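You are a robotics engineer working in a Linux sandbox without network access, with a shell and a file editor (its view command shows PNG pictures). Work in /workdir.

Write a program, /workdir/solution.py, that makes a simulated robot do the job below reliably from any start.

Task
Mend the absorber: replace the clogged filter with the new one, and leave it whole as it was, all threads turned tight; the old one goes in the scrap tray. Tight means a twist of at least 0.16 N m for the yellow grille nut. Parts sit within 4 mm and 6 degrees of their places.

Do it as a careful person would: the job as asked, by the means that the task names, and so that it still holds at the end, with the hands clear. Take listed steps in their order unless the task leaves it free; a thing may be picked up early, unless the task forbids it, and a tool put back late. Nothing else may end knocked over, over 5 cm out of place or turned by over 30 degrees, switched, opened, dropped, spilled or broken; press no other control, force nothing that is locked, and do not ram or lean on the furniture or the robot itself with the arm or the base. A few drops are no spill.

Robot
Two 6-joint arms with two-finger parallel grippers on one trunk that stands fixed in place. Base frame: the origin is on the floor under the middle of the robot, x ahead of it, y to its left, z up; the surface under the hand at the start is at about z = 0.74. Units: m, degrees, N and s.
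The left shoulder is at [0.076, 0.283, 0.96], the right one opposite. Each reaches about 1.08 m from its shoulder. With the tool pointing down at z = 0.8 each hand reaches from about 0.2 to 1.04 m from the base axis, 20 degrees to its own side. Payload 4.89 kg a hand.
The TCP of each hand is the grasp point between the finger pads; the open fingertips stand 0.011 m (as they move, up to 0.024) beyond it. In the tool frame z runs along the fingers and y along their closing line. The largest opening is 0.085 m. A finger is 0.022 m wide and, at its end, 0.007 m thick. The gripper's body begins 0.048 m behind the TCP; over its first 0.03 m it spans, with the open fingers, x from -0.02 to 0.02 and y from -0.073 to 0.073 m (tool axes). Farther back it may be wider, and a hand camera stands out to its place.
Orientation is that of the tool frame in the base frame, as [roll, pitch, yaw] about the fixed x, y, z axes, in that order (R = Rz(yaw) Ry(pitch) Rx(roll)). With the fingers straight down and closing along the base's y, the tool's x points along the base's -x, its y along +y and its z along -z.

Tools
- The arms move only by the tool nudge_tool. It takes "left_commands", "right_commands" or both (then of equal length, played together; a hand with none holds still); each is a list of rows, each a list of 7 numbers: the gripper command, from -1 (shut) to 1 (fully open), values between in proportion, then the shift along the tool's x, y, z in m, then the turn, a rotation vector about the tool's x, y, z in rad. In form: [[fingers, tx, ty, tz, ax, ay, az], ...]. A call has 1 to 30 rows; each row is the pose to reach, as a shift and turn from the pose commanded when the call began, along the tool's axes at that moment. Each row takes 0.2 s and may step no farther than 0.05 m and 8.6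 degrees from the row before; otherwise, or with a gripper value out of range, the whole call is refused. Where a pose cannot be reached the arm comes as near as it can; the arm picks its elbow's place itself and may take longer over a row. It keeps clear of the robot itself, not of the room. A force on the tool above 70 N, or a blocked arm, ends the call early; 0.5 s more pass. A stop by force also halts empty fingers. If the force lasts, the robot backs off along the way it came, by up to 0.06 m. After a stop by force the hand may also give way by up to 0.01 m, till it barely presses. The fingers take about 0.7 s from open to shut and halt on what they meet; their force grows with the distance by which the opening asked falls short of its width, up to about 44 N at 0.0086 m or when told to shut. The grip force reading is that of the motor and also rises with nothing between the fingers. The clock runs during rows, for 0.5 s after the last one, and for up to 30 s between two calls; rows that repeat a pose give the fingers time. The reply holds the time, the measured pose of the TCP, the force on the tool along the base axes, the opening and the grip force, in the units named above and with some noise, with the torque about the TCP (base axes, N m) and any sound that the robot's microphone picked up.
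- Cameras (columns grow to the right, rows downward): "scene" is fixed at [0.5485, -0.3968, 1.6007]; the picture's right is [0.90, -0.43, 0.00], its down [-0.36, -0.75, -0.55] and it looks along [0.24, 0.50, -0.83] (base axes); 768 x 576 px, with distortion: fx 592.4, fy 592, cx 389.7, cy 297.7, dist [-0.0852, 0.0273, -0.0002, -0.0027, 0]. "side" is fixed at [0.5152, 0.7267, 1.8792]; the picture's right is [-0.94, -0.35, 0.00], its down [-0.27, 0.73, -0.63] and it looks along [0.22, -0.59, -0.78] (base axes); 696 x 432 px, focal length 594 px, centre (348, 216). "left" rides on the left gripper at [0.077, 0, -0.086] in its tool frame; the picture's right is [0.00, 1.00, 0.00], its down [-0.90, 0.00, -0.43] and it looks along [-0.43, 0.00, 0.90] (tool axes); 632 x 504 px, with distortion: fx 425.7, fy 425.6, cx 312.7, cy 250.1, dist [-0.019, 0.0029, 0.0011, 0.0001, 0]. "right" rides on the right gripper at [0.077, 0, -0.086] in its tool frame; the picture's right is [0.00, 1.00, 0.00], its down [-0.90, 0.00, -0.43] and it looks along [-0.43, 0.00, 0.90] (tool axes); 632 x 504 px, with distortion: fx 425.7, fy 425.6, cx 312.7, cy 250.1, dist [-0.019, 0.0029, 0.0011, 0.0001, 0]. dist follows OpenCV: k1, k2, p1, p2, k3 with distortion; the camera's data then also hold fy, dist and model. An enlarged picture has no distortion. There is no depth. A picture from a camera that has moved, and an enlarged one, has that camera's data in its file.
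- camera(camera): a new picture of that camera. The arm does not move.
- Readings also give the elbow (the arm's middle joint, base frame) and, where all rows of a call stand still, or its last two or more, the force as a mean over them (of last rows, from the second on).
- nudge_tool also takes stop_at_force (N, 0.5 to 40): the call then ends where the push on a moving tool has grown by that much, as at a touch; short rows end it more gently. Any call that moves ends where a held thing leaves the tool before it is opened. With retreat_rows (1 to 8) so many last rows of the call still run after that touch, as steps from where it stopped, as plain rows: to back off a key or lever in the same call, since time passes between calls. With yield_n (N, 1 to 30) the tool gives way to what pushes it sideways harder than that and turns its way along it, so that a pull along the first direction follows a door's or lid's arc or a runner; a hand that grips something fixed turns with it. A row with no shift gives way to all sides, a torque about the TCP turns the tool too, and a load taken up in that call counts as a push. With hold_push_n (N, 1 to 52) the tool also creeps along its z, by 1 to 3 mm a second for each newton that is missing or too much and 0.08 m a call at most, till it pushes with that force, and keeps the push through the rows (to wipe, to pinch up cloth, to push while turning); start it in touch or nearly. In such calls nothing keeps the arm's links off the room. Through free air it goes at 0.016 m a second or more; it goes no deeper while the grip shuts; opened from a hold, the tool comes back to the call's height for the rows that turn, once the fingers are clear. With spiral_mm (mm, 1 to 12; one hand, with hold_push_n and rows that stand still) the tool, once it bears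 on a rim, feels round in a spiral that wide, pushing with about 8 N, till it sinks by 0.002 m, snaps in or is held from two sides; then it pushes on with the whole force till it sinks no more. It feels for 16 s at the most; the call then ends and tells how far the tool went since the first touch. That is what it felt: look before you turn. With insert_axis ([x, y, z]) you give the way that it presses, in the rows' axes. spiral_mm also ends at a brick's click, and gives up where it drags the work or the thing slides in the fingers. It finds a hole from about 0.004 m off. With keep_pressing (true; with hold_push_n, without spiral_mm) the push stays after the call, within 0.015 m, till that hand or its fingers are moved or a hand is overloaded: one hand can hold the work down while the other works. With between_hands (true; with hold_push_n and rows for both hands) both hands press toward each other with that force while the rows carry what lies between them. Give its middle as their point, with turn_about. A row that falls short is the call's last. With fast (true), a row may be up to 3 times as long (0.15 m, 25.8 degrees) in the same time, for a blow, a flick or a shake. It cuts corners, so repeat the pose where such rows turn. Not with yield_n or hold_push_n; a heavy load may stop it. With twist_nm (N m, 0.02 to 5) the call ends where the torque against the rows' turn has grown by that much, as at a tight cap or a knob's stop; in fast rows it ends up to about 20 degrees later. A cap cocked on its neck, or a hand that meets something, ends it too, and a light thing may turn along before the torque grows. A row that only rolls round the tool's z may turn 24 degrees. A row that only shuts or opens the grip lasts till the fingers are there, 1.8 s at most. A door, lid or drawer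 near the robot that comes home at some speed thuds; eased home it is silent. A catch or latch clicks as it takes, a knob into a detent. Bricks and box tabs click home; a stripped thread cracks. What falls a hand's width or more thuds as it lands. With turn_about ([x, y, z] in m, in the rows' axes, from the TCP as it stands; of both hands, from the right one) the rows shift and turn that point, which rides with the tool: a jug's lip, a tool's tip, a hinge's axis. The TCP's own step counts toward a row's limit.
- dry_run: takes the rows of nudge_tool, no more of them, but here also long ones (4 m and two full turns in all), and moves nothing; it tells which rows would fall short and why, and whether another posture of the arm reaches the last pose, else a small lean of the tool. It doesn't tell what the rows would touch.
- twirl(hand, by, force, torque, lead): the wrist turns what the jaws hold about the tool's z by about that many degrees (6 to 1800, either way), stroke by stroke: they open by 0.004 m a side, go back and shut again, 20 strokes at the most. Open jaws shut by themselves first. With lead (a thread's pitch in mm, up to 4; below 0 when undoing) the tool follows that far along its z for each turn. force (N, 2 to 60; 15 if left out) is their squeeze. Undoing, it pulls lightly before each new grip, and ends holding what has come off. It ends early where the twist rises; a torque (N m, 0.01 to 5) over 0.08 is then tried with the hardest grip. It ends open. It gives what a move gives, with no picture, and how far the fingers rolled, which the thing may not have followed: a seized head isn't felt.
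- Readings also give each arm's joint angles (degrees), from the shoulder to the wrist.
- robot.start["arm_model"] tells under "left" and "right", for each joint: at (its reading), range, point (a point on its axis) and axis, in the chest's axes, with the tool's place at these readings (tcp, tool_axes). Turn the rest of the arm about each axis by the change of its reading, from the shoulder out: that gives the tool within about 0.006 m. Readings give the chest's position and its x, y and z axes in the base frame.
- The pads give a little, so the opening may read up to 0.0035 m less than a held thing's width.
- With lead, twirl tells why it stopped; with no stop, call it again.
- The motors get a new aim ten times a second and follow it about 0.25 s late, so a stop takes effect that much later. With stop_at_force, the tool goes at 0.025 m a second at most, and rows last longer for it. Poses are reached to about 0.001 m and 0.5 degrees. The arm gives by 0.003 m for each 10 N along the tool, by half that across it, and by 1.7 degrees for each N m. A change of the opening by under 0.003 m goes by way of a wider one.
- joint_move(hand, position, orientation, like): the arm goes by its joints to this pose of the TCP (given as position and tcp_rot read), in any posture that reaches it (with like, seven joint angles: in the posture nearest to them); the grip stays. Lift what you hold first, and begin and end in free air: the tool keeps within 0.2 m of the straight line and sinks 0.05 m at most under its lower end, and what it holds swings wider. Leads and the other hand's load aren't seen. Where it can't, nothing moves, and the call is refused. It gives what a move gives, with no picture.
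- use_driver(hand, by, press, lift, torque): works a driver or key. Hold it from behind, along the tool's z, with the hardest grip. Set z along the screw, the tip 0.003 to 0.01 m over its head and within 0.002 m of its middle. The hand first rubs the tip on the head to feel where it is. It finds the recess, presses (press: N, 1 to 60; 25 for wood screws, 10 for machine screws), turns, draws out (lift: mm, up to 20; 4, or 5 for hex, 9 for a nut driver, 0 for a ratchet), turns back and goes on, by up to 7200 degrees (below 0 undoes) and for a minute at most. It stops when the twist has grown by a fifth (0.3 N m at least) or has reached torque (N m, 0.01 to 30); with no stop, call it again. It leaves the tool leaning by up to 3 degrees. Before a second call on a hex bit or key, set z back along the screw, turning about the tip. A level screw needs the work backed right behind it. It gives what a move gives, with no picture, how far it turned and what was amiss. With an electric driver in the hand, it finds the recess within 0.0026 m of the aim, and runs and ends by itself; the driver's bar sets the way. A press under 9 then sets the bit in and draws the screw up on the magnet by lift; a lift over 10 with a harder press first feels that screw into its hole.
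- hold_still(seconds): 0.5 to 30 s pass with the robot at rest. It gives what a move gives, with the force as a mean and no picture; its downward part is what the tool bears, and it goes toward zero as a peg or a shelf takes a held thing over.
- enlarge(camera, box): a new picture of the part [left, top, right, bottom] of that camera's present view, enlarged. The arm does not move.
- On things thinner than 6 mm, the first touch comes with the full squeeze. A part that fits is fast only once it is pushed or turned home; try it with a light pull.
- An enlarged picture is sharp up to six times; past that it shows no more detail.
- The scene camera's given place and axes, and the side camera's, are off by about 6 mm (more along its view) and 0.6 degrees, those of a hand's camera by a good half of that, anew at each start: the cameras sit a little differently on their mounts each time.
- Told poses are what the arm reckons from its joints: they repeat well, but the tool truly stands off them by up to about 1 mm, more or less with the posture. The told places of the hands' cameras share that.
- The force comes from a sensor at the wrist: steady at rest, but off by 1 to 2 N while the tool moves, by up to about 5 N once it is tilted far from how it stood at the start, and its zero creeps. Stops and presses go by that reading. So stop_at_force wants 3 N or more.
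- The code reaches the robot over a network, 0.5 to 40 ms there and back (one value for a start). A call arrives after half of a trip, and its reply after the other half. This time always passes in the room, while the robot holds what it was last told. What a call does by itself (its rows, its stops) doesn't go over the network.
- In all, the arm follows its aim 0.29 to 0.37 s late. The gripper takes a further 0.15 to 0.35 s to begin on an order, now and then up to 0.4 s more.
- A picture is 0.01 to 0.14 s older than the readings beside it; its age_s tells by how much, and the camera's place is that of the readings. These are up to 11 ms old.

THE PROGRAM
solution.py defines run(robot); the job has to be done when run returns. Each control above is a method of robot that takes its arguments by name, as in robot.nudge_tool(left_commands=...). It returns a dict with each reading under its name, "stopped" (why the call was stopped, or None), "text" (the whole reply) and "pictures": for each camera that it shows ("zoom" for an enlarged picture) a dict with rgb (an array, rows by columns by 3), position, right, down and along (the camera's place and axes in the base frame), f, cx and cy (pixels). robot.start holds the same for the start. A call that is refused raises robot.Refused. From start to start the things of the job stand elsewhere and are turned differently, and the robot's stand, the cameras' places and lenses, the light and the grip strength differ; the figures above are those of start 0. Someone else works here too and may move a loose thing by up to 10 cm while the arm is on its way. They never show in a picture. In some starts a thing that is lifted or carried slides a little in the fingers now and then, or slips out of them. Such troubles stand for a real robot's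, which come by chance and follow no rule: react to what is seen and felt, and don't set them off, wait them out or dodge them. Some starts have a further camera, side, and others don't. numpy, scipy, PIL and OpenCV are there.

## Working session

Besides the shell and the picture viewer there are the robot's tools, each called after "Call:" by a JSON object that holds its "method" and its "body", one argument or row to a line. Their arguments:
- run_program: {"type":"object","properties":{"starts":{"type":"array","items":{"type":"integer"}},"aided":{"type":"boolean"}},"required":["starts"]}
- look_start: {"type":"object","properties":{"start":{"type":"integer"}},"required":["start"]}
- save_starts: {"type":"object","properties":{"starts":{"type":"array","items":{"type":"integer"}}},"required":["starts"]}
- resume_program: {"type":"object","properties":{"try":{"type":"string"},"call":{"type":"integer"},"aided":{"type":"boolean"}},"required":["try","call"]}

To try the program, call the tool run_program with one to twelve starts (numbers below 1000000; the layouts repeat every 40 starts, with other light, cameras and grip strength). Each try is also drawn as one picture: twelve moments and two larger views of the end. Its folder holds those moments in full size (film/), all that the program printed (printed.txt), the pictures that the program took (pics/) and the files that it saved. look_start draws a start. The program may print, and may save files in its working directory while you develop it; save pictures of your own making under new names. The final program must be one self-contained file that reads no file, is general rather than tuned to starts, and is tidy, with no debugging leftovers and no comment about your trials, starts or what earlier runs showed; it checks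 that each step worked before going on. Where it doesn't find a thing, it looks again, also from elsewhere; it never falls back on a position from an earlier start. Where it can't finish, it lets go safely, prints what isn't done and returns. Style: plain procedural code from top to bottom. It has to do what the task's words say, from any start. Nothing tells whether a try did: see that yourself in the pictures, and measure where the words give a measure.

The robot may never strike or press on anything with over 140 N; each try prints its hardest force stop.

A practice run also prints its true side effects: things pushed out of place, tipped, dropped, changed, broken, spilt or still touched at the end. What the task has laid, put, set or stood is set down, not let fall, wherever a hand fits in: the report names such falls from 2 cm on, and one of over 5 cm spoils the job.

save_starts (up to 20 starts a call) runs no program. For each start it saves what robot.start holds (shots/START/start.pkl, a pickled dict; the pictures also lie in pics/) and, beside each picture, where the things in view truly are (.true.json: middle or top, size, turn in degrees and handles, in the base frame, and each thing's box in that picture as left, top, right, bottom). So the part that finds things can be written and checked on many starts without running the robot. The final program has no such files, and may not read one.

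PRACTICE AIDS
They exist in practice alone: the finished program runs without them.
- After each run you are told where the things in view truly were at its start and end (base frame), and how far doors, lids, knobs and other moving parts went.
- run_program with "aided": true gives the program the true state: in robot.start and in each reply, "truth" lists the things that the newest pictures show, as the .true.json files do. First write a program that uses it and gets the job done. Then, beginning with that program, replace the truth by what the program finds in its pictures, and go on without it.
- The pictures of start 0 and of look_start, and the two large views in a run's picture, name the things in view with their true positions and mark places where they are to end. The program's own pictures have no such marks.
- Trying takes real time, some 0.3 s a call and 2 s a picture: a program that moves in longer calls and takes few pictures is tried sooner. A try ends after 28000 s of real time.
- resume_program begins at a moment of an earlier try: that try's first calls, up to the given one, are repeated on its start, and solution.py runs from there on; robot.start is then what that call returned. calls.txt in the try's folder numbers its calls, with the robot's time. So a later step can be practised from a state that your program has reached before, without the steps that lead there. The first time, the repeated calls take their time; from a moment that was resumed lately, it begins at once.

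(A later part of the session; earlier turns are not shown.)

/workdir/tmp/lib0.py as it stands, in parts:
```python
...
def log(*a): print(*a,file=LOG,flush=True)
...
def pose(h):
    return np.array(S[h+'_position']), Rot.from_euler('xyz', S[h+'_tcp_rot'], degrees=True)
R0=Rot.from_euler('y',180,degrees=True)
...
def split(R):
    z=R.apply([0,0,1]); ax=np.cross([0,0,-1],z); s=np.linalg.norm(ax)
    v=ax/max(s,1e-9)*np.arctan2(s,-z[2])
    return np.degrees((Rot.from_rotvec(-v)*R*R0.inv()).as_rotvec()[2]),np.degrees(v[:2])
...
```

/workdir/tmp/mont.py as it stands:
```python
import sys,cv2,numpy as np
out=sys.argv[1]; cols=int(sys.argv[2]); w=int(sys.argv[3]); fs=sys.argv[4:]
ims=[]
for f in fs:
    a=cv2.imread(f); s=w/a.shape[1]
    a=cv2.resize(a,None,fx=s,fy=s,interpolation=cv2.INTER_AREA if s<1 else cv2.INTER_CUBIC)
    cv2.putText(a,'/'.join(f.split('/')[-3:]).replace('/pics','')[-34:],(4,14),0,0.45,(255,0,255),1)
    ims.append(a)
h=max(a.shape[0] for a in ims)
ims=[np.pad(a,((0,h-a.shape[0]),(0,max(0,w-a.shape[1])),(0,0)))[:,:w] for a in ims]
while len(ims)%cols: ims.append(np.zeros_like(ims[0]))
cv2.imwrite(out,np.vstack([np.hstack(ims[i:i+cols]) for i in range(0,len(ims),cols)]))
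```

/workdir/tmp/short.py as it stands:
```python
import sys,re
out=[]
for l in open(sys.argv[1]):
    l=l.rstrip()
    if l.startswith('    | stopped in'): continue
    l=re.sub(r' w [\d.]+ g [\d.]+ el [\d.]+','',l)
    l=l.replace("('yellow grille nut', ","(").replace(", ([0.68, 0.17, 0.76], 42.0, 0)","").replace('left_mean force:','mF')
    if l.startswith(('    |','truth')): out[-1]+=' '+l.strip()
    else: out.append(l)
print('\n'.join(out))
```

```bash
cd /workdir; python3 tmp/short.py runs/014_start0/log.txt | sed 's/ t [0-9.]* / /; s/ T \[[^]]*\]//; s/q6 [0-9.-]*//; s/move->\[[^]]*\]//; s/| mF.*//; s/\[0.8/[/; s/, 0.1/, /' | head -80 | awk '{ if ($1=="---") {n=0; print} else {n++; if (n==1||n==2||n==4||n==5||n==6) print}}' | cut -c1-110
```

```text
--- 0 0 0
 p [203, 202, 0.8605] yaw 0.1 [-0. -0.] F [-0.3, 0.2, -0.7] 
 p [203, 202, 0.8606] yaw 0.1 [-0. -0.] F [-0.4, 0.6, -0.5] 
 p [204, 201, 0.8613] yaw 0.1 [-0. -0.] F [-0.5, 0.3, -1.3] 
 p [197, 205, 0.8441] yaw 0.1 [-0. -0.] F [-0.4, 0.1, -0.3] 
press p [198, 206, 0.8428] yaw 0.1 [-0. -0.] F [-0.6, -0.1, -1.1]  
--- 0.002 0 0
 p [221, 2, 0.8612] yaw 0.1 [-0. -0.] F [-0.5, 0.5, -1.3] 
 p [221, 2, 0.8609] yaw -0.4 [ 0. -0.] F [-0.2, 0.2, -1.0] 
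 p [221, 2, 0.8611] yaw 0.1 [-0. -0.] F [-0.4, 0.0, -1.3] 
 p [22, 199, 0.8576] yaw 0.1 [-0. -0.] F [-1.0, 0.0, 0.0]  STOP
press p [218, 199, 0.8573] yaw 0.1 [-0.1 -0.2] F [-2.0, 0.3, 2.1]  
--- 0.003 0 0
 p [227, 195, 0.862] yaw 0.1 [-0. -0.] F [-0.5, 0.2, -1.3] 
 p [231, 204, 0.8612] yaw -0.4 [-0.  0.] F [-0.9, 0.1, -1.6] 
 p [227, 199, 0.861] yaw 0.1 [-0. -0.] F [-0.4, 0.6, -1.0] 
 p [23, 197, 0.8581] yaw 0.1 [ 0.  -0.1] F [-0.3, 0.4, 1.5]  STOP
press p [226, 202, 0.8577] yaw 0.1 [ 0.  -0.4] F [-0.7, 0.4, 3.0]  
--- 0.004 0 0
 p [235, 197, 0.8613] yaw -0.4 [-0.  -0.4] F [-0.4, 0.3, -1.4] 
 p [245, 191, 0.861] yaw 0.1 [0.2 0.1] F [-0.3, 0.3, -0.9] 
 p [238, 2, 0.8609] yaw 0.1 [ 0.  -0.3] F [-0.4, 0.3, -1.2] 
 p [241, 197, 0.8576] yaw 0.1 [ 0.  -0.8] F [-0.6, -0.1, -0.1]  STOP
press p [245, 195, 0.8576] yaw 0.1 [ 0.  -0.8] F [-1.3, -0.1, 3.1]  
--- -0.001 0 0
 p [189, 202, 0.8606] yaw 0.0 [-0.  -0.2] F [-0.3, -0.1, -1.5] 
 p [188, 203, 0.8616] yaw 0.0 [-0.  -0.2] F [-0.2, 0.0, -1.4] 
 p [186, 193, 0.8609] yaw -0.0 [0.3 0.2] F [0.0, 0.0, -1.0] 
 p [187, 205, 0.8454] yaw 0.0 [-0.4  0.1] F [-0.1, -0.2, -1.0] 
press p [188, 205, 0.8434] yaw 0.0 [-0.4  0.1] F [-0.4, 0.3, -0.8]  
--- -0.002 0 0
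 p [187, 198, 0.861] yaw 0.0 [-0.  -0.1] F [-0.2, 0.1, -1.3] 
 p [179, 202, 0.8606] yaw -0.0 [0.3 0.3] F [-0.1, 0.2, -1.3] 
 p [181, 201, 0.8615] yaw -0.0 [-0.  -0.1] F [-0.2, 0.3, -1.3] 
 p [186, 201, 0.8553] yaw 0.1 [ 0.  -0.1] F [-0.2, 0.2, -1.3]  STOP
press p [186, 193, 0.8543] yaw 0.1 [ 0.  -0.3] F [2.9, -1.2, -0.8]  
--- 0 0.002 0
 p [193, 218, 0.8605] yaw 0.1 [0.2 0.2] F [-0.9, -0.2, -1.1] 
 p [207, 224, 0.8614] yaw 0.1 [ 0.  -0.3] F [-0.3, 0.2, -1.5] 
 p [196, 218, 0.8608] yaw 0.1 [ 0.  -0.3] F [-0.3, 0.3, -1.0] 
 p [203, 214, 0.8481] yaw -0.0 [-0.1 -0.2] F [-0.4, -1.0, -1.5]  STOP
press p [207, 213, 0.8468] yaw -0.0 [-0.1 -0.2] F [-1.3, -2.5, 0.2]  
--- 0 0.003 0
 p [2, 229, 0.8605] yaw -0.0 [0.1 0.2] F [-0.4, -0.1, -1.3] 
 p [199, 23, 0.8612] yaw -0.0 [-0.1 -0.2] F [-0.7, 0.0, -1.4] 
 p [2, 229, 0.861] yaw -0.0 [0.1 0.2] F [-0.6, 0.2, -1.4] 
 p [2, 222, 0.8565] yaw -0.1 [ 0.3 -0.1] F [-0.4, -0.9, -0.2]  STOP
press p [199, 221, 0.8564] yaw 0.1 [ 0.  -0.3] F [0.5, -2.1, 2.2]  
--- 0 0 2
 p [201, 196, 0.8609] yaw 1.8 [-0.1 -0.1] F [-0.2, 0.4, -1.4] 
 p [201, 196, 0.8606] yaw 2.3 [-0.1 -0.1] F [-0.5, 0.4, -1.1] 
 p [195, 196, 0.8608] yaw 2.3 [-0.1 -0. ] F [-0.4, 0.0, -0.8] 
 p [198, 201, 0.8566] yaw 2.0 [-0.3 -0.2] F [-0.3, 0.1, -0.2]  STOP
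press p [197, 203, 0.8564] yaw 1.8 [-0.1 -0.4] F [-1.4, 1.3, 3.7]  
--- 0 0 3.5
 p [201, 202, 0.8617] yaw 3.3 [0.2 0.1] F [-0.3, 0.4, -1.2] 
 p [195, 191, 0.8602] yaw 3.3 [0.2 0.1] F [-0.4, 0.2, -1.4] 
 p [201, 201, 0.8618] yaw 3.3 [0.1 0.1] F [-0.4, 0.3, -1.5] 
 p [204, 2, 0.8578] yaw 3.3 [ 0.  -0.1] F [-0.7, 0.1, 0.4]  STOP
press p [204, 199, 0.8575] yaw 3.3 [-0.1 -0.2] F [-1.4, 0.9, 2.3]  
```

```bash
cd /workdir; cat > tmp/v0.py <<'E'
import numpy as np, cv2, json
from scipy.spatial.transform import Rotation as Rot
from scipy.optimize import least_squares
np.set_printoptions(precision=4,suppress=True,linewidth=160)
def load(f):
    d=json.load(open(f.replace('.png','.json'))); d={k:(np.array(v) if isinstance(v,list) else v) for k,v in d.items()}
    d['rgb']=cv2.imread(f)[...,::-1].copy(); return d
def proj(c,P,dl=np.zeros(6)):
    R=np.array([c['right'],c['down'],c['along']]); q=(P-c['position'])@R.T
    q=Rot.from_rotvec(dl[3:]).apply(q.reshape(-1,3)-dl[:3]).reshape(q.shape)
    x,y=q[...,0]/q[...,2],q[...,1]/q[...,2]; k1,k2,p1,p2,k3=c.get('dist',np.zeros(5)); r=x*x+y*y; s=1+k1*r+k2*r*r+k3*r**3
    return np.stack([c['f']*(x*s+2*p1*x*y+p2*(r+2*x*x))+c['cx'],c.get('fy',c['f'])*(y*s+p1*(r+2*y*y)+2*p2*x*y)+c['cy']],-1)
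def top(c,ctr,half,res,dl=np.zeros(6)):
    xs=np.arange(-half[0],half[0]+1e-9,res); ys=np.arange(-half[1],half[1]+1e-9,res)
    P=np.stack(np.broadcast_arrays(ctr[0]+xs[:,None],ctr[1]+ys[None,:],ctr[2]),-1)
    u=proj(c,P,dl).astype(np.float32); return cv2.remap(c['rgb'],u[...,0],u[...,1],cv2.INTER_CUBIC),xs,ys
E
cat > tmp/geo.py <<'E'
import sys; sys.path.insert(0,'tmp')
from v0 import *
A=np.array([0.82,0.12,0])
cs=[load('runs/004_start0/pics/%03d_left.png'%i) for i in (2,4,7,9)]
def blue(c):
    a=c['rgb'].astype(np.float32); return (a[...,2]-a[...,0])/(a.sum(-1)+30)
def holes(c):
    a=c['rgb'].astype(np.float32); y=((a[...,0]+a[...,1])/2-a[...,2])/(a.sum(-1)+30)
    m=((y>0.2)&(a[...,0]>130)&(a[...,1]>0.75*a[...,0])).astype(np.uint8)
    cn,hi=cv2.findContours(m,cv2.RETR_CCOMP,cv2.CHAIN_APPROX_NONE)
    return [np.array(cv2.fitEllipse(k)[0]) for k,h in zip(cn,hi[0]) if h[3]>=0 and len(k)>20]
obs=[]
for c in cs:
    H=holes(c)
    for s in (1,-1):
        P=A+[0,s*0.073,0.847]; u=proj(c,P); h=min(H,key=lambda h:np.linalg.norm(h-u)); print(u,h); obs.append((c,P,h))
f=lambda d:np.concatenate([proj(c,P,d)-h for c,P,h in obs]+[d[:3]/0.003*.3,d[3:]/0.006*.3])
r=least_squares(f,np.zeros(6),x_scale=1e-3); print(r.x,r.fun); dl=r.x; np.save('tmp/dl0.npy',dl)
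def edges(v,xs,th):
    g=np.abs(np.gradient(v)); return [round(1000*(xs[i]+(xs[1]-xs[0])*0.5*(g[i-1]-g[i+1])/(g[i-1]-2*g[i]+g[i+1])),1) for i in range(1,len(g)-1) if g[i]>th*g.max() and g[i]>=g[i-1] and g[i]>g[i+1]]
for c in cs[1:3]:
    t,xs,ys=top(c,A+[0,0,0.831],(0.075,0.095),0.0002,dl); t=t.astype(float); b=t[...,2]-t[...,0]
    print('along y',edges(b[(xs>-0.04)&(xs<-0.025)].mean(0),ys,0.3))
    print('along x',edges(b[:,(ys>0.031)&(ys<0.034)].mean(1),xs,0.3))
ims=[]
for f,z in (('runs/004_start0/pics/004_left.png',0.831),('runs/009_start0/pics/145_left.png',0.827),('runs/010_start0/pics/199_left.png',0.827),('runs/004_start0/pics/007_left.png',0.847)):
    c=load(f); t,xs,ys=top(c,A+[0,0,z],(0.075,0.095),0.0002,dl); ims.append(t); l=t.astype(float).mean(-1)
    print(f,'y',edges(l[(xs>-0.04)&(xs<-0.025)].mean(0),ys,0.12)); print('  x',edges(l[:,(ys>0.02)&(ys<0.04)].mean(1),xs,0.12))
cv2.imwrite('tmp/m.jpg',np.vstack([np.hstack(ims[:2]),np.hstack(ims[2:])])[...,::-1])
E
python3 tmp/geo.py | sed 's/np.float64//g; s/[()]//g'
```

```text
[435.8094 195.8886] [436.4207 189.9058]
[186.3578 196.2679] [181.6928 190.6413]
[487.9063 252.1717] [494.0234 243.6648]
[134.3298 251.9234] [128.2911 244.9343]
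[315.4843  62.1982] [308.6468  41.7691]
[314.7894 388.4922] [310.9791 385.455 ]
[140.1186 270.903 ] [129.0493 267.3735]
[490.6134 229.2819] [491.2554 222.0449]
[ 0.0029  0.0035  0.0064 -0.0032  0.0078 -0.0033] [ 0.87   -0.8126 -0.1883 -0.0217 -2.9587  0.4096 -3.8794  0.1708  0.7075  2.7479  1.5381  1.4102  1.6712 -2.4837  2.502  -2.0248  0.2897  0.3543  0.6356
 -0.1582  0.3921 -0.1663]
along y [-83.1, -49.6, -42.7, -37.7, -30.7, -25.7, -18.8, -13.8, -6.8, -2.0, 5.1, 10.0, 17.0, 21.9, 28.8, 33.8, 40.7, 45.7, 52.6, 85.6]
along x [-62.8, 62.2, 62.7]
along y [-84.6, -84.1, -83.5, -51.1, -50.6, -50.2, -43.7, -43.3, -39.1, -38.6, -38.2, -37.6, -31.5, -26.6, -26.3, -25.6, -19.8, -19.4, -14.7, -7.7, -7.5, -2.5, -2.1, -1.7, 4.6, 9.6, 16.5, 21.7, 28.5, 33.6, 40.4, 45.6, 52.3, 85.8, 87.6]
along x [-66.3, -63.3, 62.0, 65.0]
runs/004_start0/pics/004_left.png y [-83.2, -49.9, -48.8, -45.6, -42.9, -42.2, -38.0, -36.9, -35.5, -30.8, -30.1, -26.1, -25.2, -18.9, -18.2, -14.2, -13.5, -7.0, -6.2, -2.6, -1.8, 4.9, 5.6, 9.4, 10.2, 14.1, 16.5, 17.3, 21.3, 22.0, 25.4, 28.3, 29.1, 33.3, 34.0, 36.4, 40.1, 41.0, 45.3, 47.4, 48.7, 51.8, 52.8, 85.7, 86.4]
  x [-68.4, -67.4, -66.3, -64.0, -62.8, -62.2, -51.0, -12.0, -10.8, 1.2, 2.2, 38.7, 48.7, 50.8, 62.7, 63.8]
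runs/009_start0/pics/145_left.png y [-86.8, -58.7, -57.4, -54.5, -51.1, -47.9, -4.8, 6.3, 49.1, 52.4, 55.6, 58.5, 59.9, 87.7]
  x [-68.9, -68.1, -60.7, -59.9, -58.2, -55.6, -52.7, 42.7, 43.4, 51.0, 51.4, 54.6, 54.9, 58.2, 59.3, 67.0]
runs/010_start0/pics/199_left.png y [-85.5, -57.6, -56.3, -44.3, -35.8, 46.2, 48.0, 59.4, 60.8, 88.5]
  x [-68.9, -67.8, -66.8, -59.8, -59.0, -58.0, -56.3, 29.8, 30.4, 30.9, 31.6, 33.8, 58.7, 59.0, 66.9]
runs/004_start0/pics/007_left.png y [-69.5, -38.9, -28.2, -26.3, -17.2, -15.5, -6.4, -4.9, 4.4, 5.7, 11.0, 15.3, 26.1, 36.9, 37.8, 43.7, 47.7, 48.5, 54.5, 84.6, 86.2]
  x [-59.7, -57.3, -46.6, -10.4, -9.9, -5.4, 44.8, 45.8, 56.4, 58.8]
```

View /workdir/tmp/m.jpg

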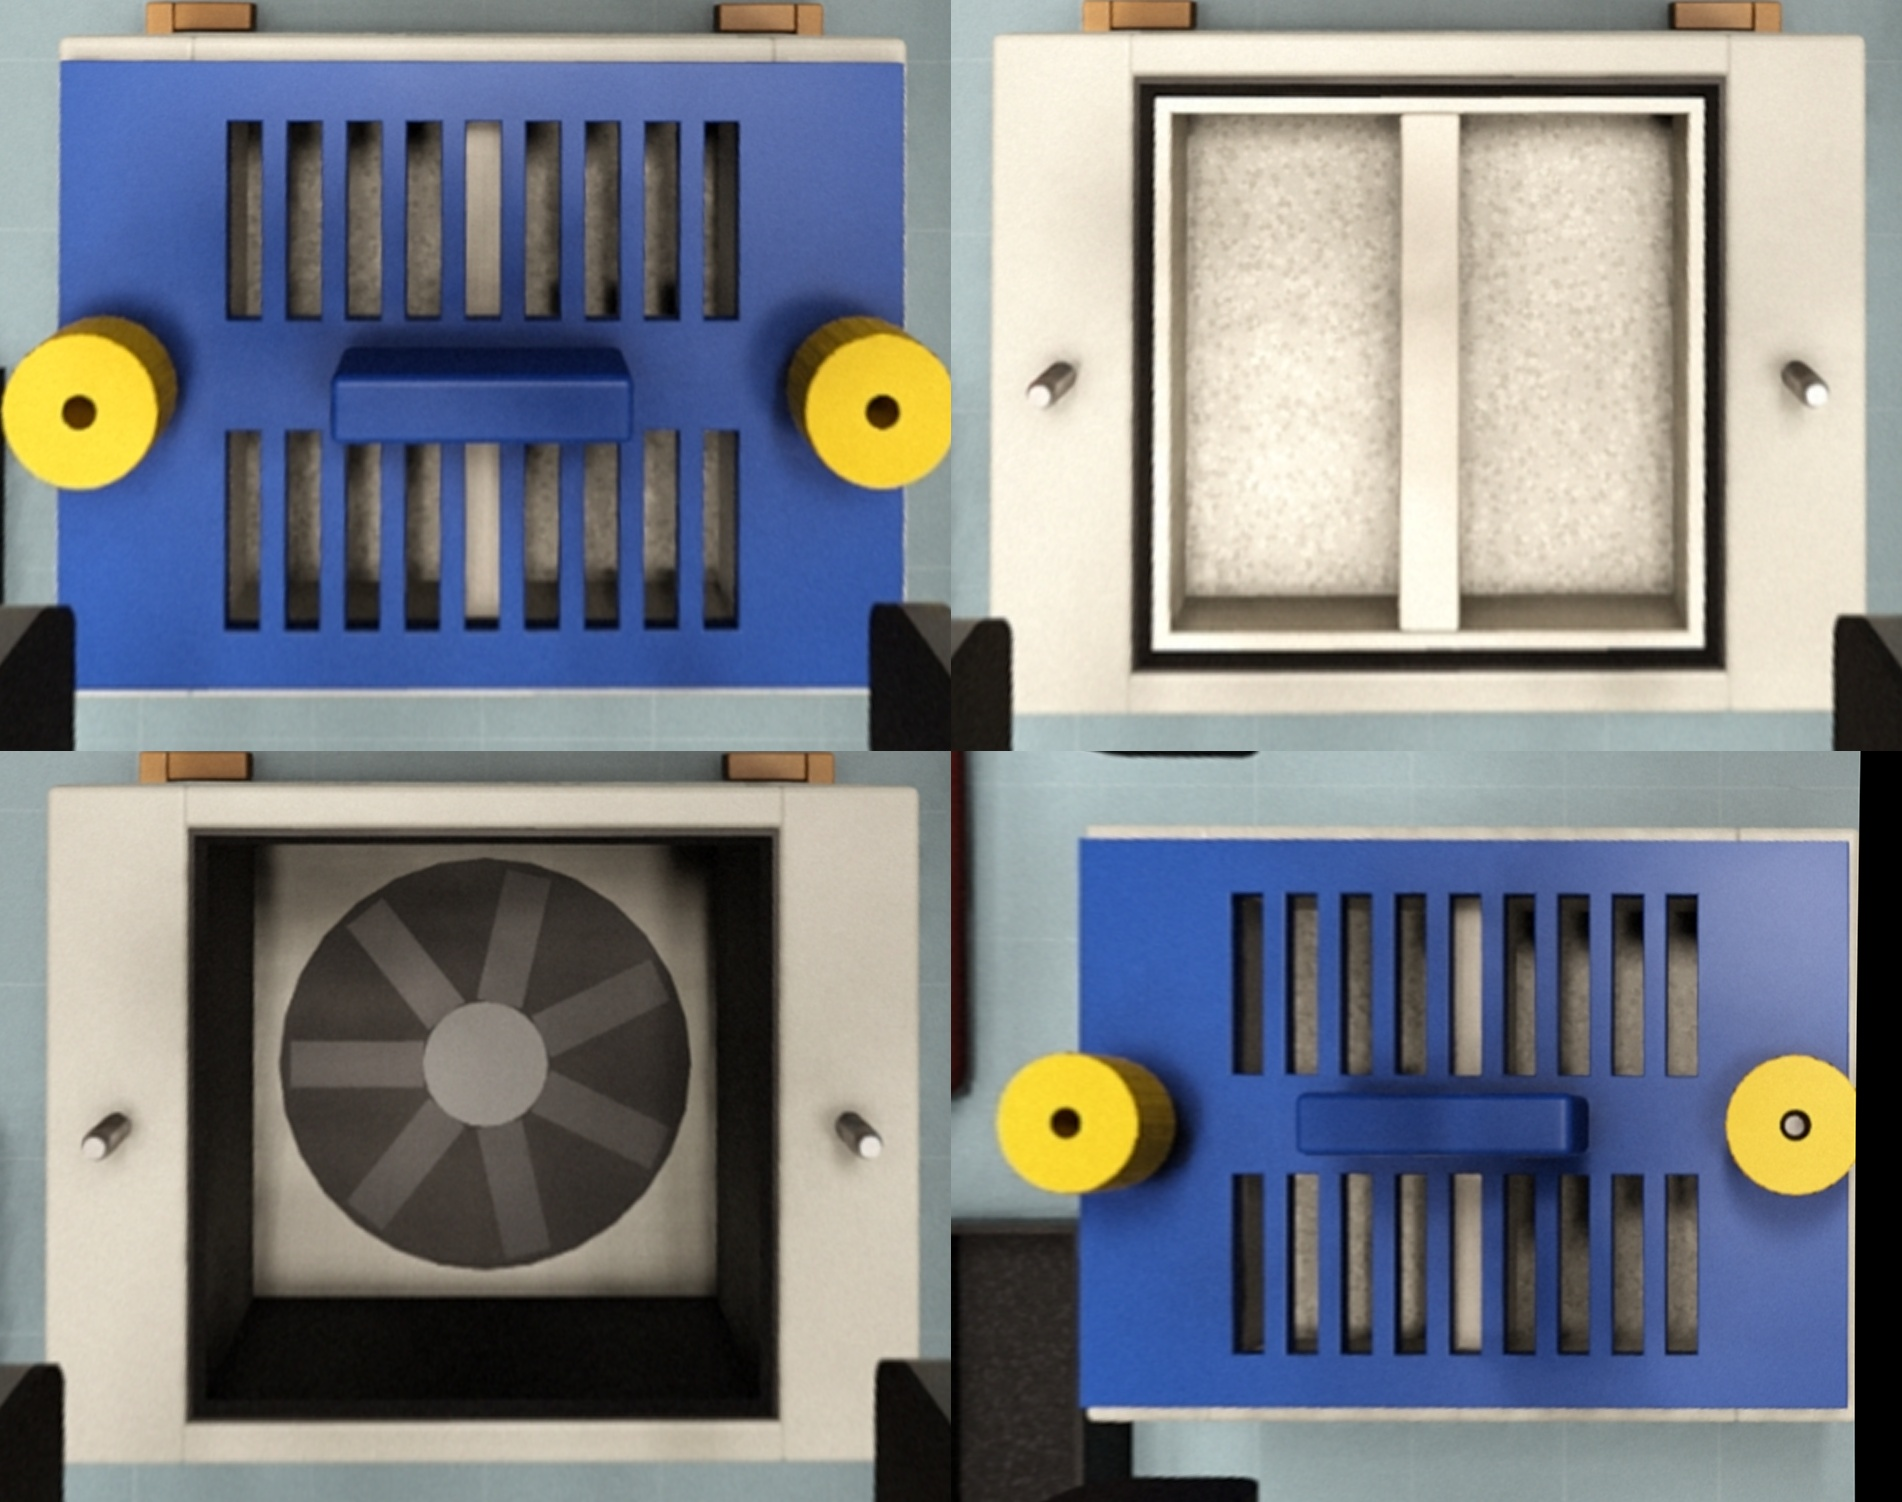

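```bash
cd /workdir
python3 - <<'E'
import pickle,numpy as np,cv2
ims=[pickle.load(open(f'/workdir/shots/{i}/start.pkl','rb'))['pictures']['right']['rgb'] for i in range(40)]
ims=[cv2.putText(cv2.resize(a,(240,192),interpolation=cv2.INTER_AREA),str(j),(5,20),0,0.6,(255,0,255),2) for j,a in enumerate(ims)]
m=np.vstack([np.hstack(ims[r*8:r*8+8]) for r in range(5)])
cv2.imwrite(f'/workdir/tmp/m.jpg',m[...,::-1])
E
```

```text
(no output)
```

View /workdir/tmp/m.jpg

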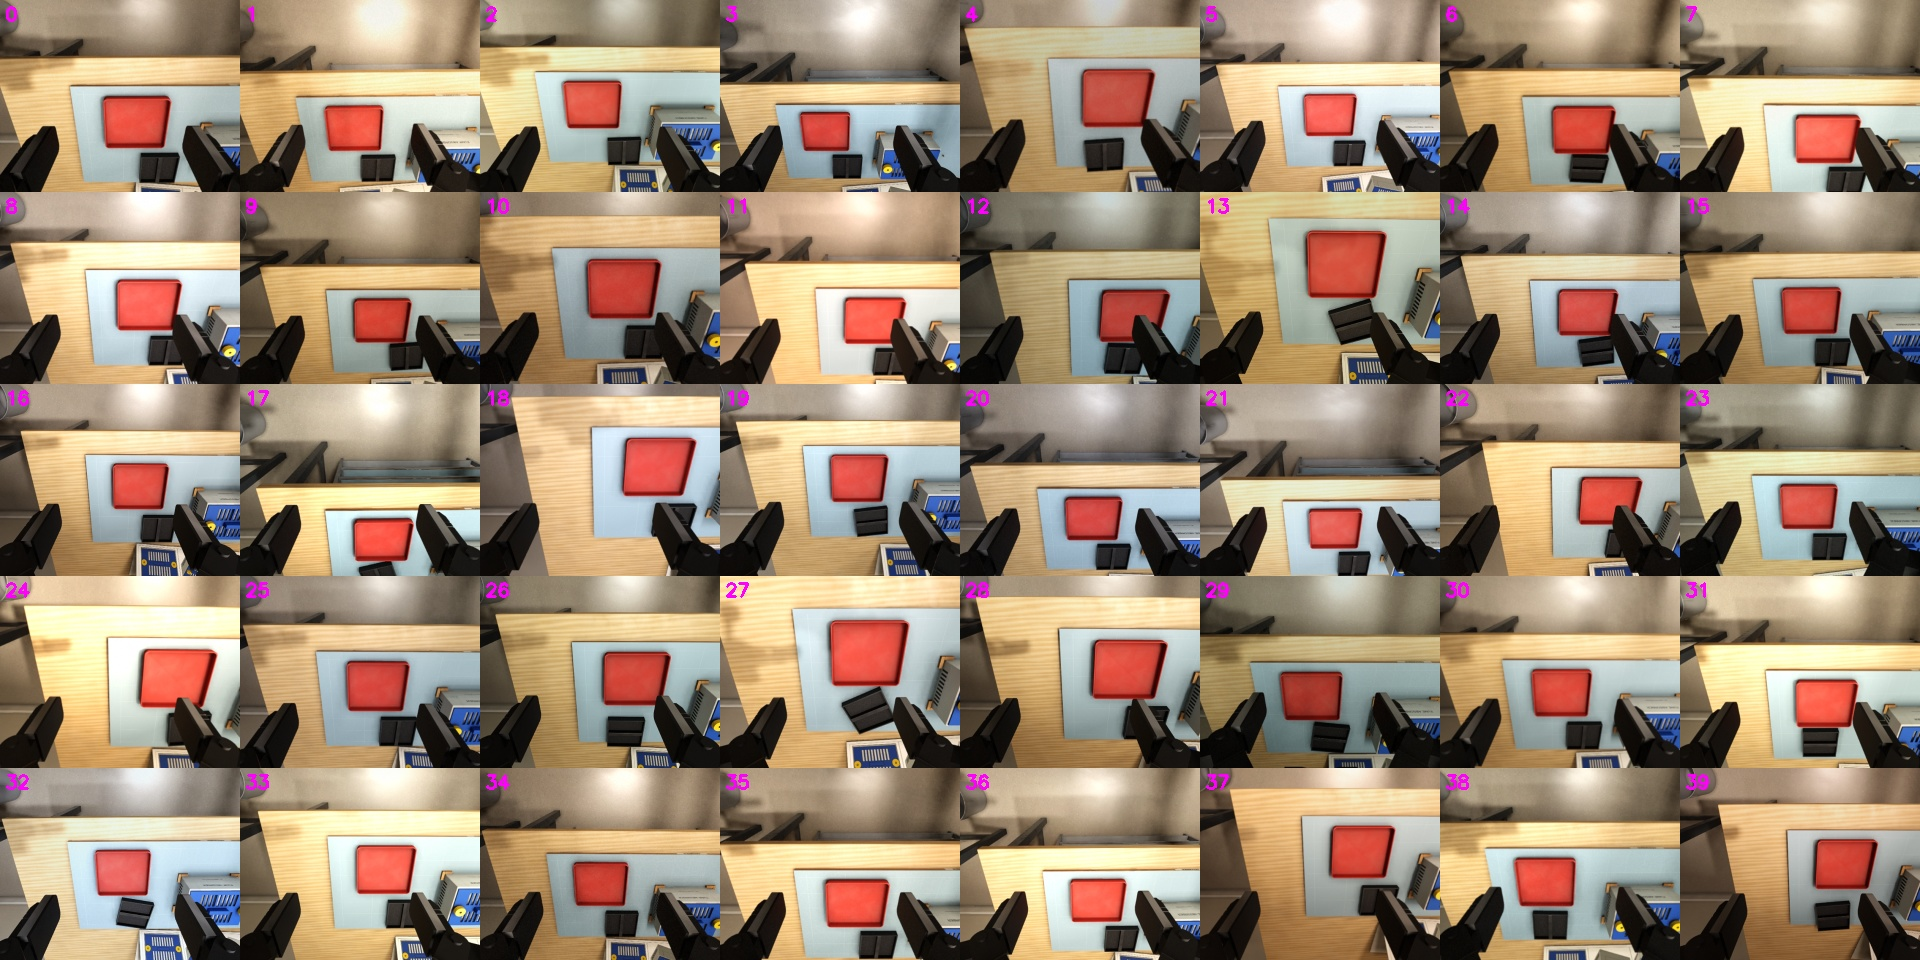

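```bash
mkdir -p /workdir/src; cd /workdir; cat > src/a_geom.py <<'E'
"""Replace the clogged filter of the fume absorber and put the absorber together again.

Poses are 4 x 4 matrices in the base frame. Every part has its origin in the middle of its top
face, z up; a filter's bar runs along its x, the grille's handle along its y. Parts are found by
fitting their edges to the hand cameras' pictures, and every grip, landing and thread is felt.
"""
import cv2
import numpy as np
from scipy.optimize import least_squares
from scipy.spatial.transform import Rotation

inv = np.linalg.inv

# Sizes in m. Heights count from the top of the housing.
MAT = -0.075
TRAY_FLOOR = MAT + 0.004
POCKET_FLOOR = -0.037
STUD_TOP = 0.0125
STUD_SPAN = 0.073
PLATE = 0.004
FILTER_HEIGHT = 0.018
NUT_HEIGHT = 0.016
PITCH = 0.001
HOUSING_ABOVE_TABLE = 0.087
TABLE = 0.74

TIGHT = 0.29  # N m, well above the 0.16 that is asked and below what the fingers can hold

S = {}  # what the program knows about the robot and the parts


class Trouble(Exception):
    """A step did not work out; the message says what was seen or felt."""


# ---------------------------------------------------------------- poses

def frame(x=0.0, y=0.0, z=0.0, yaw=0.0):
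    c, s = np.cos(np.radians(yaw)), np.sin(np.radians(yaw))
    return np.array([[c, -s, 0, x], [s, c, 0, y], [0, 0, 1, z], [0, 0, 0, 1.0]])


def motion(shift=(0, 0, 0), turn=(0, 0, 0)):
    """A shift and a turn (rotation vector, degrees) as a matrix."""
    pose = frame(*shift)
    pose[:3, :3] = Rotation.from_rotvec(np.array(turn, float), degrees=True).as_matrix()
    return pose


DOWN = motion(turn=(0, 180, 0))


def carry(pose, points):
    return np.asarray(points) @ pose[:3, :3].T + pose[:3, 3]


def raised(pose, height):
    return frame(z=height) @ pose


def turned(pose, turn, pivot):
    """The pose turned about a point by a rotation vector in base axes."""
    return motion(pivot, turn) @ frame(*-np.asarray(pivot)) @ pose


def wrap(angle, period=360.0):
    return (angle + period / 2) % period - period / 2


def lean_and_yaw(pose):
    """Split an orientation into a yaw and, after it, a lean about a level axis (degrees)."""
    up = pose[:3, 2]
    axis = np.cross([0, 0, 1], up)
    sine = np.linalg.norm(axis)
    lean = axis / max(sine, 1e-9) * np.degrees(np.arctan2(sine, up[2]))
    flat = motion(turn=-lean) @ pose
    return lean, np.degrees(np.arctan2(flat[1, 0], flat[0, 0]))


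def yaw_of(pose):
    return lean_and_yaw(pose)[1]


def tilt_of(pose):
    return np.degrees(np.arccos(np.clip(pose[2, 2], -1, 1)))


def gap(a, b):
    """The level distance between two poses."""
    return np.linalg.norm(a[:2, 3] - b[:2, 3])

E
cat > src/b_vision.py <<'E'

# ---------------------------------------------------------------- what the parts look like

def rim(x, y, half_x, half_y, sign, wall, hole=False, step=0.003):
    """Samples along a rectangular edge, one row each: point, the way its wall faces, sign, wall.

    sign is 1 where the solid side is the higher one in the part's colour channel. Where the camera
    sees the wall, the edge is taken at that depth under the top, or left out if wall is nan.
    """
    rows = []
    for nx, ny, out, half in ((1, 0, half_x, half_y), (-1, 0, half_x, half_y),
                              (0, 1, half_y, half_x), (0, -1, half_y, half_x)):
        count = max(1, round(2 * half / step) - 1)
        for t in (np.arange(count) - (count - 1) / 2) * step:
            way = -1 if hole else 1
            rows.append([x + nx * out + abs(ny) * t, y + ny * out + abs(nx) * t, 0,
                         way * nx, way * ny, 0, sign, wall])
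    return np.array(rows)


def ring(radius, z, wall, count, hole=False):
    """Samples along a round edge, in the form that rim gives."""
    angle = np.arange(count) * 2 * np.pi / count
    out = np.stack([np.cos(angle), np.sin(angle), 0 * angle], 1)
    return np.hstack([radius * out + [0, 0, z], -out if hole else out, np.tile([1, wall], (count, 1))])


def filter_edges(sign, wall):
    cells = [rim(0, y, 0.052, 0.023, 1, 0, hole=True) for y in (-0.029, 0.029)]
    return np.vstack([rim(0, 0, 0.055, 0.055, sign, wall, step=0.002)] + cells)


def grille_edges():
    slots = [rim(x, 0.012 * k, 0.02, 0.0035, 1, np.nan, hole=True, step=0.005)
             for x in (-0.031, 0.031) for k in range(-4, 5)]
    return np.vstack([rim(0, 0, 0.063, 0.085, 1, PLATE)] + slots)


SHAPES = {
    "nut": dict(channel="yellow", period=0, height=NUT_HEIGHT, half=(0.014, 0.014),
                edges=np.vstack([ring(0.0139, 0, 0.01, 60), ring(0.003, 0, 0, 20, hole=True)])),
    "grille": dict(channel="blue", period=180, height=PLATE, half=(0.063, 0.085), edges=grille_edges()),
    "dust filter": dict(channel="light", period=180, height=FILTER_HEIGHT, half=(0.055, 0.055),
                        edges=filter_edges(1, 0)),
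    "clogged filter": dict(channel="light", period=180, height=FILTER_HEIGHT, half=(0.055, 0.055),
                           edges=filter_edges(-1, FILTER_HEIGHT)),
    "new filter": dict(channel="light", period=180, height=FILTER_HEIGHT, half=(0.055, 0.055),
                       edges=filter_edges(-1, FILTER_HEIGHT)),
    "tray": dict(channel="red", period=180, height=0.022, half=(0.075, 0.08),
                 edges=rim(0, 0, 0.075, 0.08, 1, 0.02)),
    "housing": dict(channel="light", period=180, height=-MAT, half=(0.082, 0.102),
                    edges=rim(0, 0, 0.0595, 0.0595, 1, 0, hole=True, step=0.002)),
}


def channel(view, name):
    """A picture of one quality, scaled so that the edges of the parts are steps of 0.1 to 1."""
    if name not in view:
        r, g, b = np.moveaxis(cv2.GaussianBlur(view["rgb"].astype(np.float32), (0, 0), 0.8), 2, 0)
        total = r + g + b + 60
        view["light"] = 0.7 * np.log(total - 20)
        view["blue"] = 3 * (b - r) / total
        view["yellow"] = 3 * (np.minimum(r, g) - b) / total
        view["red"] = 2 * (r - g) / total
    return view[name]


# ---------------------------------------------------------------- cameras

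def eye_of(picture):
    eye = frame(*picture["position"])
    eye[:3, :3] = Rotation.from_matrix(np.array([picture[k] for k in ("right", "down", "along")]).T).as_matrix()
    return eye


def true_eye(view):
    return view["eye"] @ S["mount"].get(view["camera"], np.eye(4))


def project(view, points):
    local = carry(inv(true_eye(view)), points)
    depth = np.maximum(local[..., 2], 1e-3)
    x, y = np.clip(local[..., 0] / depth, -1.5, 1.5), np.clip(local[..., 1] / depth, -1.5, 1.5)
    k1, k2, p1, p2, k3 = view.get("dist", np.zeros(5))
    r2 = x * x + y * y
    scale = 1 + r2 * (k1 + r2 * (k2 + r2 * k3))
    u = x * scale + 2 * p1 * x * y + p2 * (r2 + 2 * x * x)
    v = y * scale + 2 * p2 * x * y + p1 * (r2 + 2 * y * y)
    return np.stack([view["f"] * u + view["cx"], view.get("fy", view["f"]) * v + view["cy"]], -1)


def sample(image, pixels, border=cv2.BORDER_REPLICATE):
    pixels = pixels.astype(np.float32)
    return cv2.remap(image, pixels[..., 0], pixels[..., 1], cv2.INTER_LINEAR, borderMode=border)


def fingertip(opening):
    """How far the fingertips stand beyond the TCP at this opening."""
    return np.interp(opening, [0, 0.015, 0.03, 0.043, 0.06, 0.085], [0.0232, 0.0231, 0.0226, 0.0214, 0.0185, 0.011])


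def hide(view, corners, margin=3):
    """Mark what lies behind a convex body as hidden."""
    outline = cv2.convexHull(project(view, corners).round().astype(np.int32))
    cv2.fillConvexPoly(view["clear"], outline, 0)
    cv2.polylines(view["clear"], [outline], True, 0, 2 * margin)


def make_view(picture, camera, opening=None):
    """A picture with its camera's pose and a mask of the pixels that the fingers leave clear."""
    view = dict(picture, camera=camera, eye=eye_of(picture))
    view["clear"] = np.pad(np.ones(np.array(picture["rgb"].shape[:2]) - 6, np.float32), 3)
    if opening is not None:
        view["tool"] = view["eye"] @ inv(S["eye in tool"][camera])
        half, tip = opening / 2, fingertip(opening)
        links = [(0.011, [(half, tip), (half + 0.008, tip), (half, tip - 0.04), (half + 0.008, tip - 0.04)]),
                 (0.012, [(half + 0.004, tip - 0.007), (half + 0.014, tip - 0.007),
                          (half + 0.002, tip - 0.06), (half + 0.018, tip - 0.06)]),
                 (0.016, [(half + 0.002, tip - 0.036), (half + 0.032, tip - 0.036),
                          (0.002 + half / 3, -0.065), (0.07, -0.05)])]
        for side in (-1, 1):
            for width, outline in links:
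                corners = [(x, side * y, z) for x in (-width, width) for y, z in outline]
                hide(view, carry(view["tool"], corners), 3 if camera in S["mount"] else 16)
    return view


# ---------------------------------------------------------------- fitting edges

def visible_edges(view, shape, pose):
    """The edge samples in view: their points on the part, their pixels and their falling normals."""
    edges = SHAPES[shape]["edges"]
    facing = ((carry(inv(pose), true_eye(view)[:3, 3]) - edges[:, :3]) * edges[:, 3:6]).sum(1) > 0
    points = edges[:, :3] - np.where(facing, edges[:, 7], 0)[:, None] * [0, 0, 1]
    used = ~np.isnan(points[:, 2])
    points, edges = points[used], edges[used]
    pixels = project(view, carry(pose, points))
    along = project(view, carry(pose, points + 1e-4 * np.cross(edges[:, 3:6], [0, 0, 1]))) - pixels
    normals = np.stack([along[:, 1], -along[:, 0]], 1) * edges[:, 6:7]
    normals /= np.linalg.norm(normals, axis=1, keepdims=True) + 1e-12
    seen = sample(view["clear"], pixels[None], cv2.BORDER_CONSTANT)[0] > 0.99
    return points[seen], pixels[seen], normals[seen]


def match_edges(view, shape, pose, reach):
    """Seek each edge sample within so many pixels: points, pixels found, normals, weights."""
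    points, pixels, normals = visible_edges(view, shape, pose)
    if len(points) == 0:
        return points, pixels, normals, np.zeros(0)
    steps = np.arange(-reach - 1.0, reach + 1.01, 0.5)
    line = pixels[:, None] + steps[None, :, None] * normals[:, None]
    image = channel(view, SHAPES[shape]["channel"])
    profile = np.mean([sample(image, line + k * normals[:, None, ::-1] * [1, -1]) for k in (-2, 0, 2)], 0)
    fall = (profile[:, :-2] - profile[:, 2:]) * (sample(view["clear"], line[:, 1:-1]) > 0.99)
    steps = steps[1:-1]
    peaks = (fall[:, 1:-1] >= fall[:, :-2]) & (fall[:, 1:-1] > fall[:, 2:])
    merit = peaks * fall[:, 1:-1] / (1 + (steps[1:-1] / reach) ** 2)
    rows, best = np.arange(len(points)), merit.argmax(1) + 1
    before, top, after = fall[rows, best - 1], fall[rows, best], fall[rows, best + 1]
    offset = steps[best] + 0.5 * np.clip(0.5 * (before - after) / np.minimum(before - 2 * top + after, -1e-9), -1, 1)
    weights = np.clip((top - 0.008) / 0.025, 0, 1) * (merit.max(1) > 0)
    return points, pixels + offset[:, None] * normals, normals, weights


def misfit(view, pose, match):
    points, found, normals, weights = match
    return ((project(view, carry(pose, points)) - found) * normals).sum(1) * weights


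def agreement(view, shape, pose):
    """The share of the edge samples in view that lie on an edge, and the share that is in view."""
    match = match_edges(view, shape, pose, 3)
    good = (match[3] > 0.2) & (np.abs(misfit(view, pose, match)) < 1.3 * match[3])
    return good.sum() / max(len(good), 1), len(good) / len(SHAPES[shape]["edges"])


FLAT = (30, 30, 0, 0, 0, 30)  # how far a pose may give, in mm and degrees along the part's axes
LOOSE = (30, 30, 10, 10, 10, 30)


def nudged(pose, change):
    return pose @ motion(change[:3] * 1e-3, change[3:])


def fit(view, shape, pose, give=FLAT, reaches=(7, 4, 2.5)):
    """Draw a part's pose onto the edges in a picture."""
    give = np.array(give, float)
    change = np.zeros(6)
    for reach in reaches:
        match = match_edges(view, shape, nudged(pose, change * give), reach)
        change = least_squares(lambda c: np.concatenate([misfit(view, nudged(pose, c * give), match), c]),
                               change, loss="cauchy", f_scale=reach / 4, x_scale=0.03, max_nfev=25).x
    return nudged(pose, change * give)


def search(view, shape, around, radius, yaws=None, count=3):
    """The likeliest level poses of a part at the height of a pose, within a radius of it."""
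    cell = 0.001 if shape == "nut" else 0.0015
    size = int(np.hypot(*SHAPES[shape]["half"]) / cell) + 2
    ticks = np.arange(-int(radius / cell) - size, int(radius / cell) + size + 1) * cell
    plane = np.stack(np.broadcast_arrays(ticks[:, None], ticks[None, :], 0.0), -1) + around[:3, 3]
    pixels = project(view, plane)
    image = cv2.GaussianBlur(sample(channel(view, SHAPES[shape]["channel"]), pixels), (0, 0), 0.8)
    clear = cv2.erode(sample(view["clear"], pixels, cv2.BORDER_CONSTANT), np.ones((3, 3))) > 0.99
    slopes = np.array(np.gradient(image))
    slopes *= clear / (np.hypot(*slopes) + 0.04)
    edges = SHAPES[shape]["edges"]
    if yaws is None:
        yaws = np.arange(0, max(SHAPES[shape]["period"], 1), 2.0)
    best, best_yaw = np.full(image.shape, -np.inf, np.float32), np.zeros(image.shape)
    for yaw in yaws:
        turn = frame(yaw=yaw)
        rows, columns = (carry(turn, edges[:, :3])[:, :2] / cell).round().astype(int).T + size
        score = 0
        for slope, fall in zip(slopes, (carry(turn, edges[:, 3:6])[:, :2] * edges[:, 6:7]).T):
            kernel = np.zeros((2 * size + 1,) * 2, np.float32)
            np.add.at(kernel, (rows, columns), -fall)
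            score = score + cv2.filter2D(slope, -1, kernel, borderType=cv2.BORDER_CONSTANT)
        best_yaw[score > best] = yaw
        best = np.maximum(best, score)
    best[np.hypot(ticks[:, None], ticks[None, :]) > radius] = -np.inf
    poses = []
    while len(poses) < count and best.max() > 0:
        row, column = np.unravel_index(best.argmax(), best.shape)
        poses.append(frame(*plane[row, column], best_yaw[row, column]))
        best[max(row - 4, 0):row + 5, max(column - 4, 0):column + 5] = -np.inf
    return poses

E
cat > tmp/vt.py <<'E'
import sys,json,time,glob; sys.path.insert(0,'tmp')
import v0
exec(open('src/a_geom.py').read()); exec(open('src/b_vision.py').read())
np.set_printoptions(precision=4,suppress=True,linewidth=170)
import pickle
st=pickle.load(open('shots/0/start.pkl','rb'))
S['mount']={}
def tool(r,h):
    T=frame(*r[h+'_position']); T[:3,:3]=Rotation.from_euler('xyz',r[h+'_tcp_rot'],degrees=True).as_matrix(); return T
S['eye in tool']={h:inv(tool(st,h))@eye_of(st['pictures'][h]) for h in('left','right')}
def V(f,w=0.085):
    c=f.split('_')[-1][:-4]
    return make_view(v0.load(f),c,w if c in('left','right') else None)
def draw(v,items=(),z=1):
    im=v['rgb'].copy(); im[v['clear']<0.5]=(im[v['clear']<0.5]*0.6+[0,60,0]).astype(np.uint8)
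    im=cv2.resize(im,None,fx=z,fy=z,interpolation=cv2.INTER_CUBIC)
    for shape,pose in items:
        m=match_edges(v,shape,pose,3); good=(m[3]>0.2)&(np.abs(misfit(v,pose,m))<1.3*m[3])
        for p,g in zip(project(v,carry(pose,m[0])),good): cv2.circle(im,tuple(((p+.5)*z*16-8).round().astype(int)),16,(0,255,0) if g else (255,0,255),-1,cv2.LINE_AA,4)
    return im
def sheet(ims,cols,out='tmp/m.jpg',w=632):
    ims=[cv2.resize(a,(w,int(w*504/632)),interpolation=cv2.INTER_AREA) for a in ims]
    while len(ims)%cols: ims.append(0*ims[0])
    cv2.imwrite(out,np.vstack([np.hstack(ims[i:i+cols]) for i in range(0,len(ims),cols)])[...,::-1])
def P(T): l,y=lean_and_yaw(T); return '[%.4f %.4f %.4f] yaw %.2f lean %.2f %.2f'%(*T[:3,3],y,*l[:2])
E
cat > tmp/t1.py <<'E'
exec(open('tmp/vt.py').read())
ims=[]
for f in ['runs/004_start0/pics/%03d_left.png'%i for i in (2,4,7,9,11)]+['runs/009_start0/pics/125_left.png']:
    v=V(f,0.085 if '125' not in f else 0.0428); t=time.time()
    p=search(v,'grille',frame(0.8,0.1,0.831),0.1)[0]; t=time.time()-t
    q=fit(v,'grille',p,LOOSE,(10,6,4,2.5)); print(P(p),'->',P(q),np.round(agreement(v,'grille',q),2),round(t,2)); ims.append(draw(v,[('grille',q)]))
    print('    in cam',P(inv(v['tool']@DOWN)@q), 'tool',P(v['tool']@DOWN))
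sheet(ims,3)
E
python3 tmp/t1.py
```

```text
[0.8165 0.1180 0.8310] yaw 0.00 lean 0.00 0.00 -> [0.8159 0.1186 0.8334] yaw 0.16 lean -0.25 0.14 [0.92 0.67] 0.55
    in cam [-0.0031 -0.0018 -0.1668] yaw 0.16 lean -0.36 -0.11 tool [0.8197 0.1202 1.0002] yaw -0.01 lean 0.11 0.25
[0.8165 0.1195 0.8310] yaw 0.00 lean 0.00 0.00 -> [0.8151 0.1200 0.8339] yaw 0.22 lean -0.17 -0.11 [0.86 0.61] 0.52
    in cam [-0.0064 -0.0003 -0.0861] yaw 0.20 lean -0.02 0.02 tool [0.8213 0.1205 0.9200] yaw 0.02 lean -0.15 -0.13
[0.8180 0.1240 0.8310] yaw 0.00 lean 0.00 0.00 -> [0.8178 0.1260 0.8344] yaw 0.20 lean -0.49 -0.22 [0.88 0.7 ] 0.52
    in cam [-0.0064 -0.0008 -0.0858] yaw 90.20 lean 0.18 -0.40 tool [0.8186 0.1198 0.9202] yaw -89.99 lean -0.10 -0.03
[0.8225 0.1225 0.8310] yaw 0.00 lean 0.00 0.00 -> [0.8244 0.1217 0.8346] yaw 0.25 lean 0.20 -0.04 [0.84 0.62] 0.52
    in cam [-0.0061 -0.0024 -0.0858] yaw -172.28 lean -0.17 -0.13 tool [0.8178 0.1201 0.9203] yaw 172.53 lean 0.02 -0.15
[0.8225 0.1225 0.8310] yaw 0.00 lean 0.00 0.00 -> [0.8243 0.1216 0.8346] yaw 0.20 lean 0.22 -0.03 [0.84 0.62] 0.52
    in cam [-0.0058 -0.0016 -0.0859] yaw -172.37 lean 0.29 -0.30 tool [0.8178 0.1201 0.9204] yaw 172.57 lean 0.47 -0.37
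[0.8150 0.1195 0.8310] yaw 0.00 lean 0.00 0.00 -> [0.8145 0.1192 0.8346] yaw 0.22 lean -0.20 -0.17 [0.96 0.55] 0.52
    in cam [-0.0047 -0.0011 -0.0847] yaw 0.33 lean -0.51 -0.41 tool [0.8196 0.1198 0.9193] yaw -0.11 lean 0.31 0.24
```

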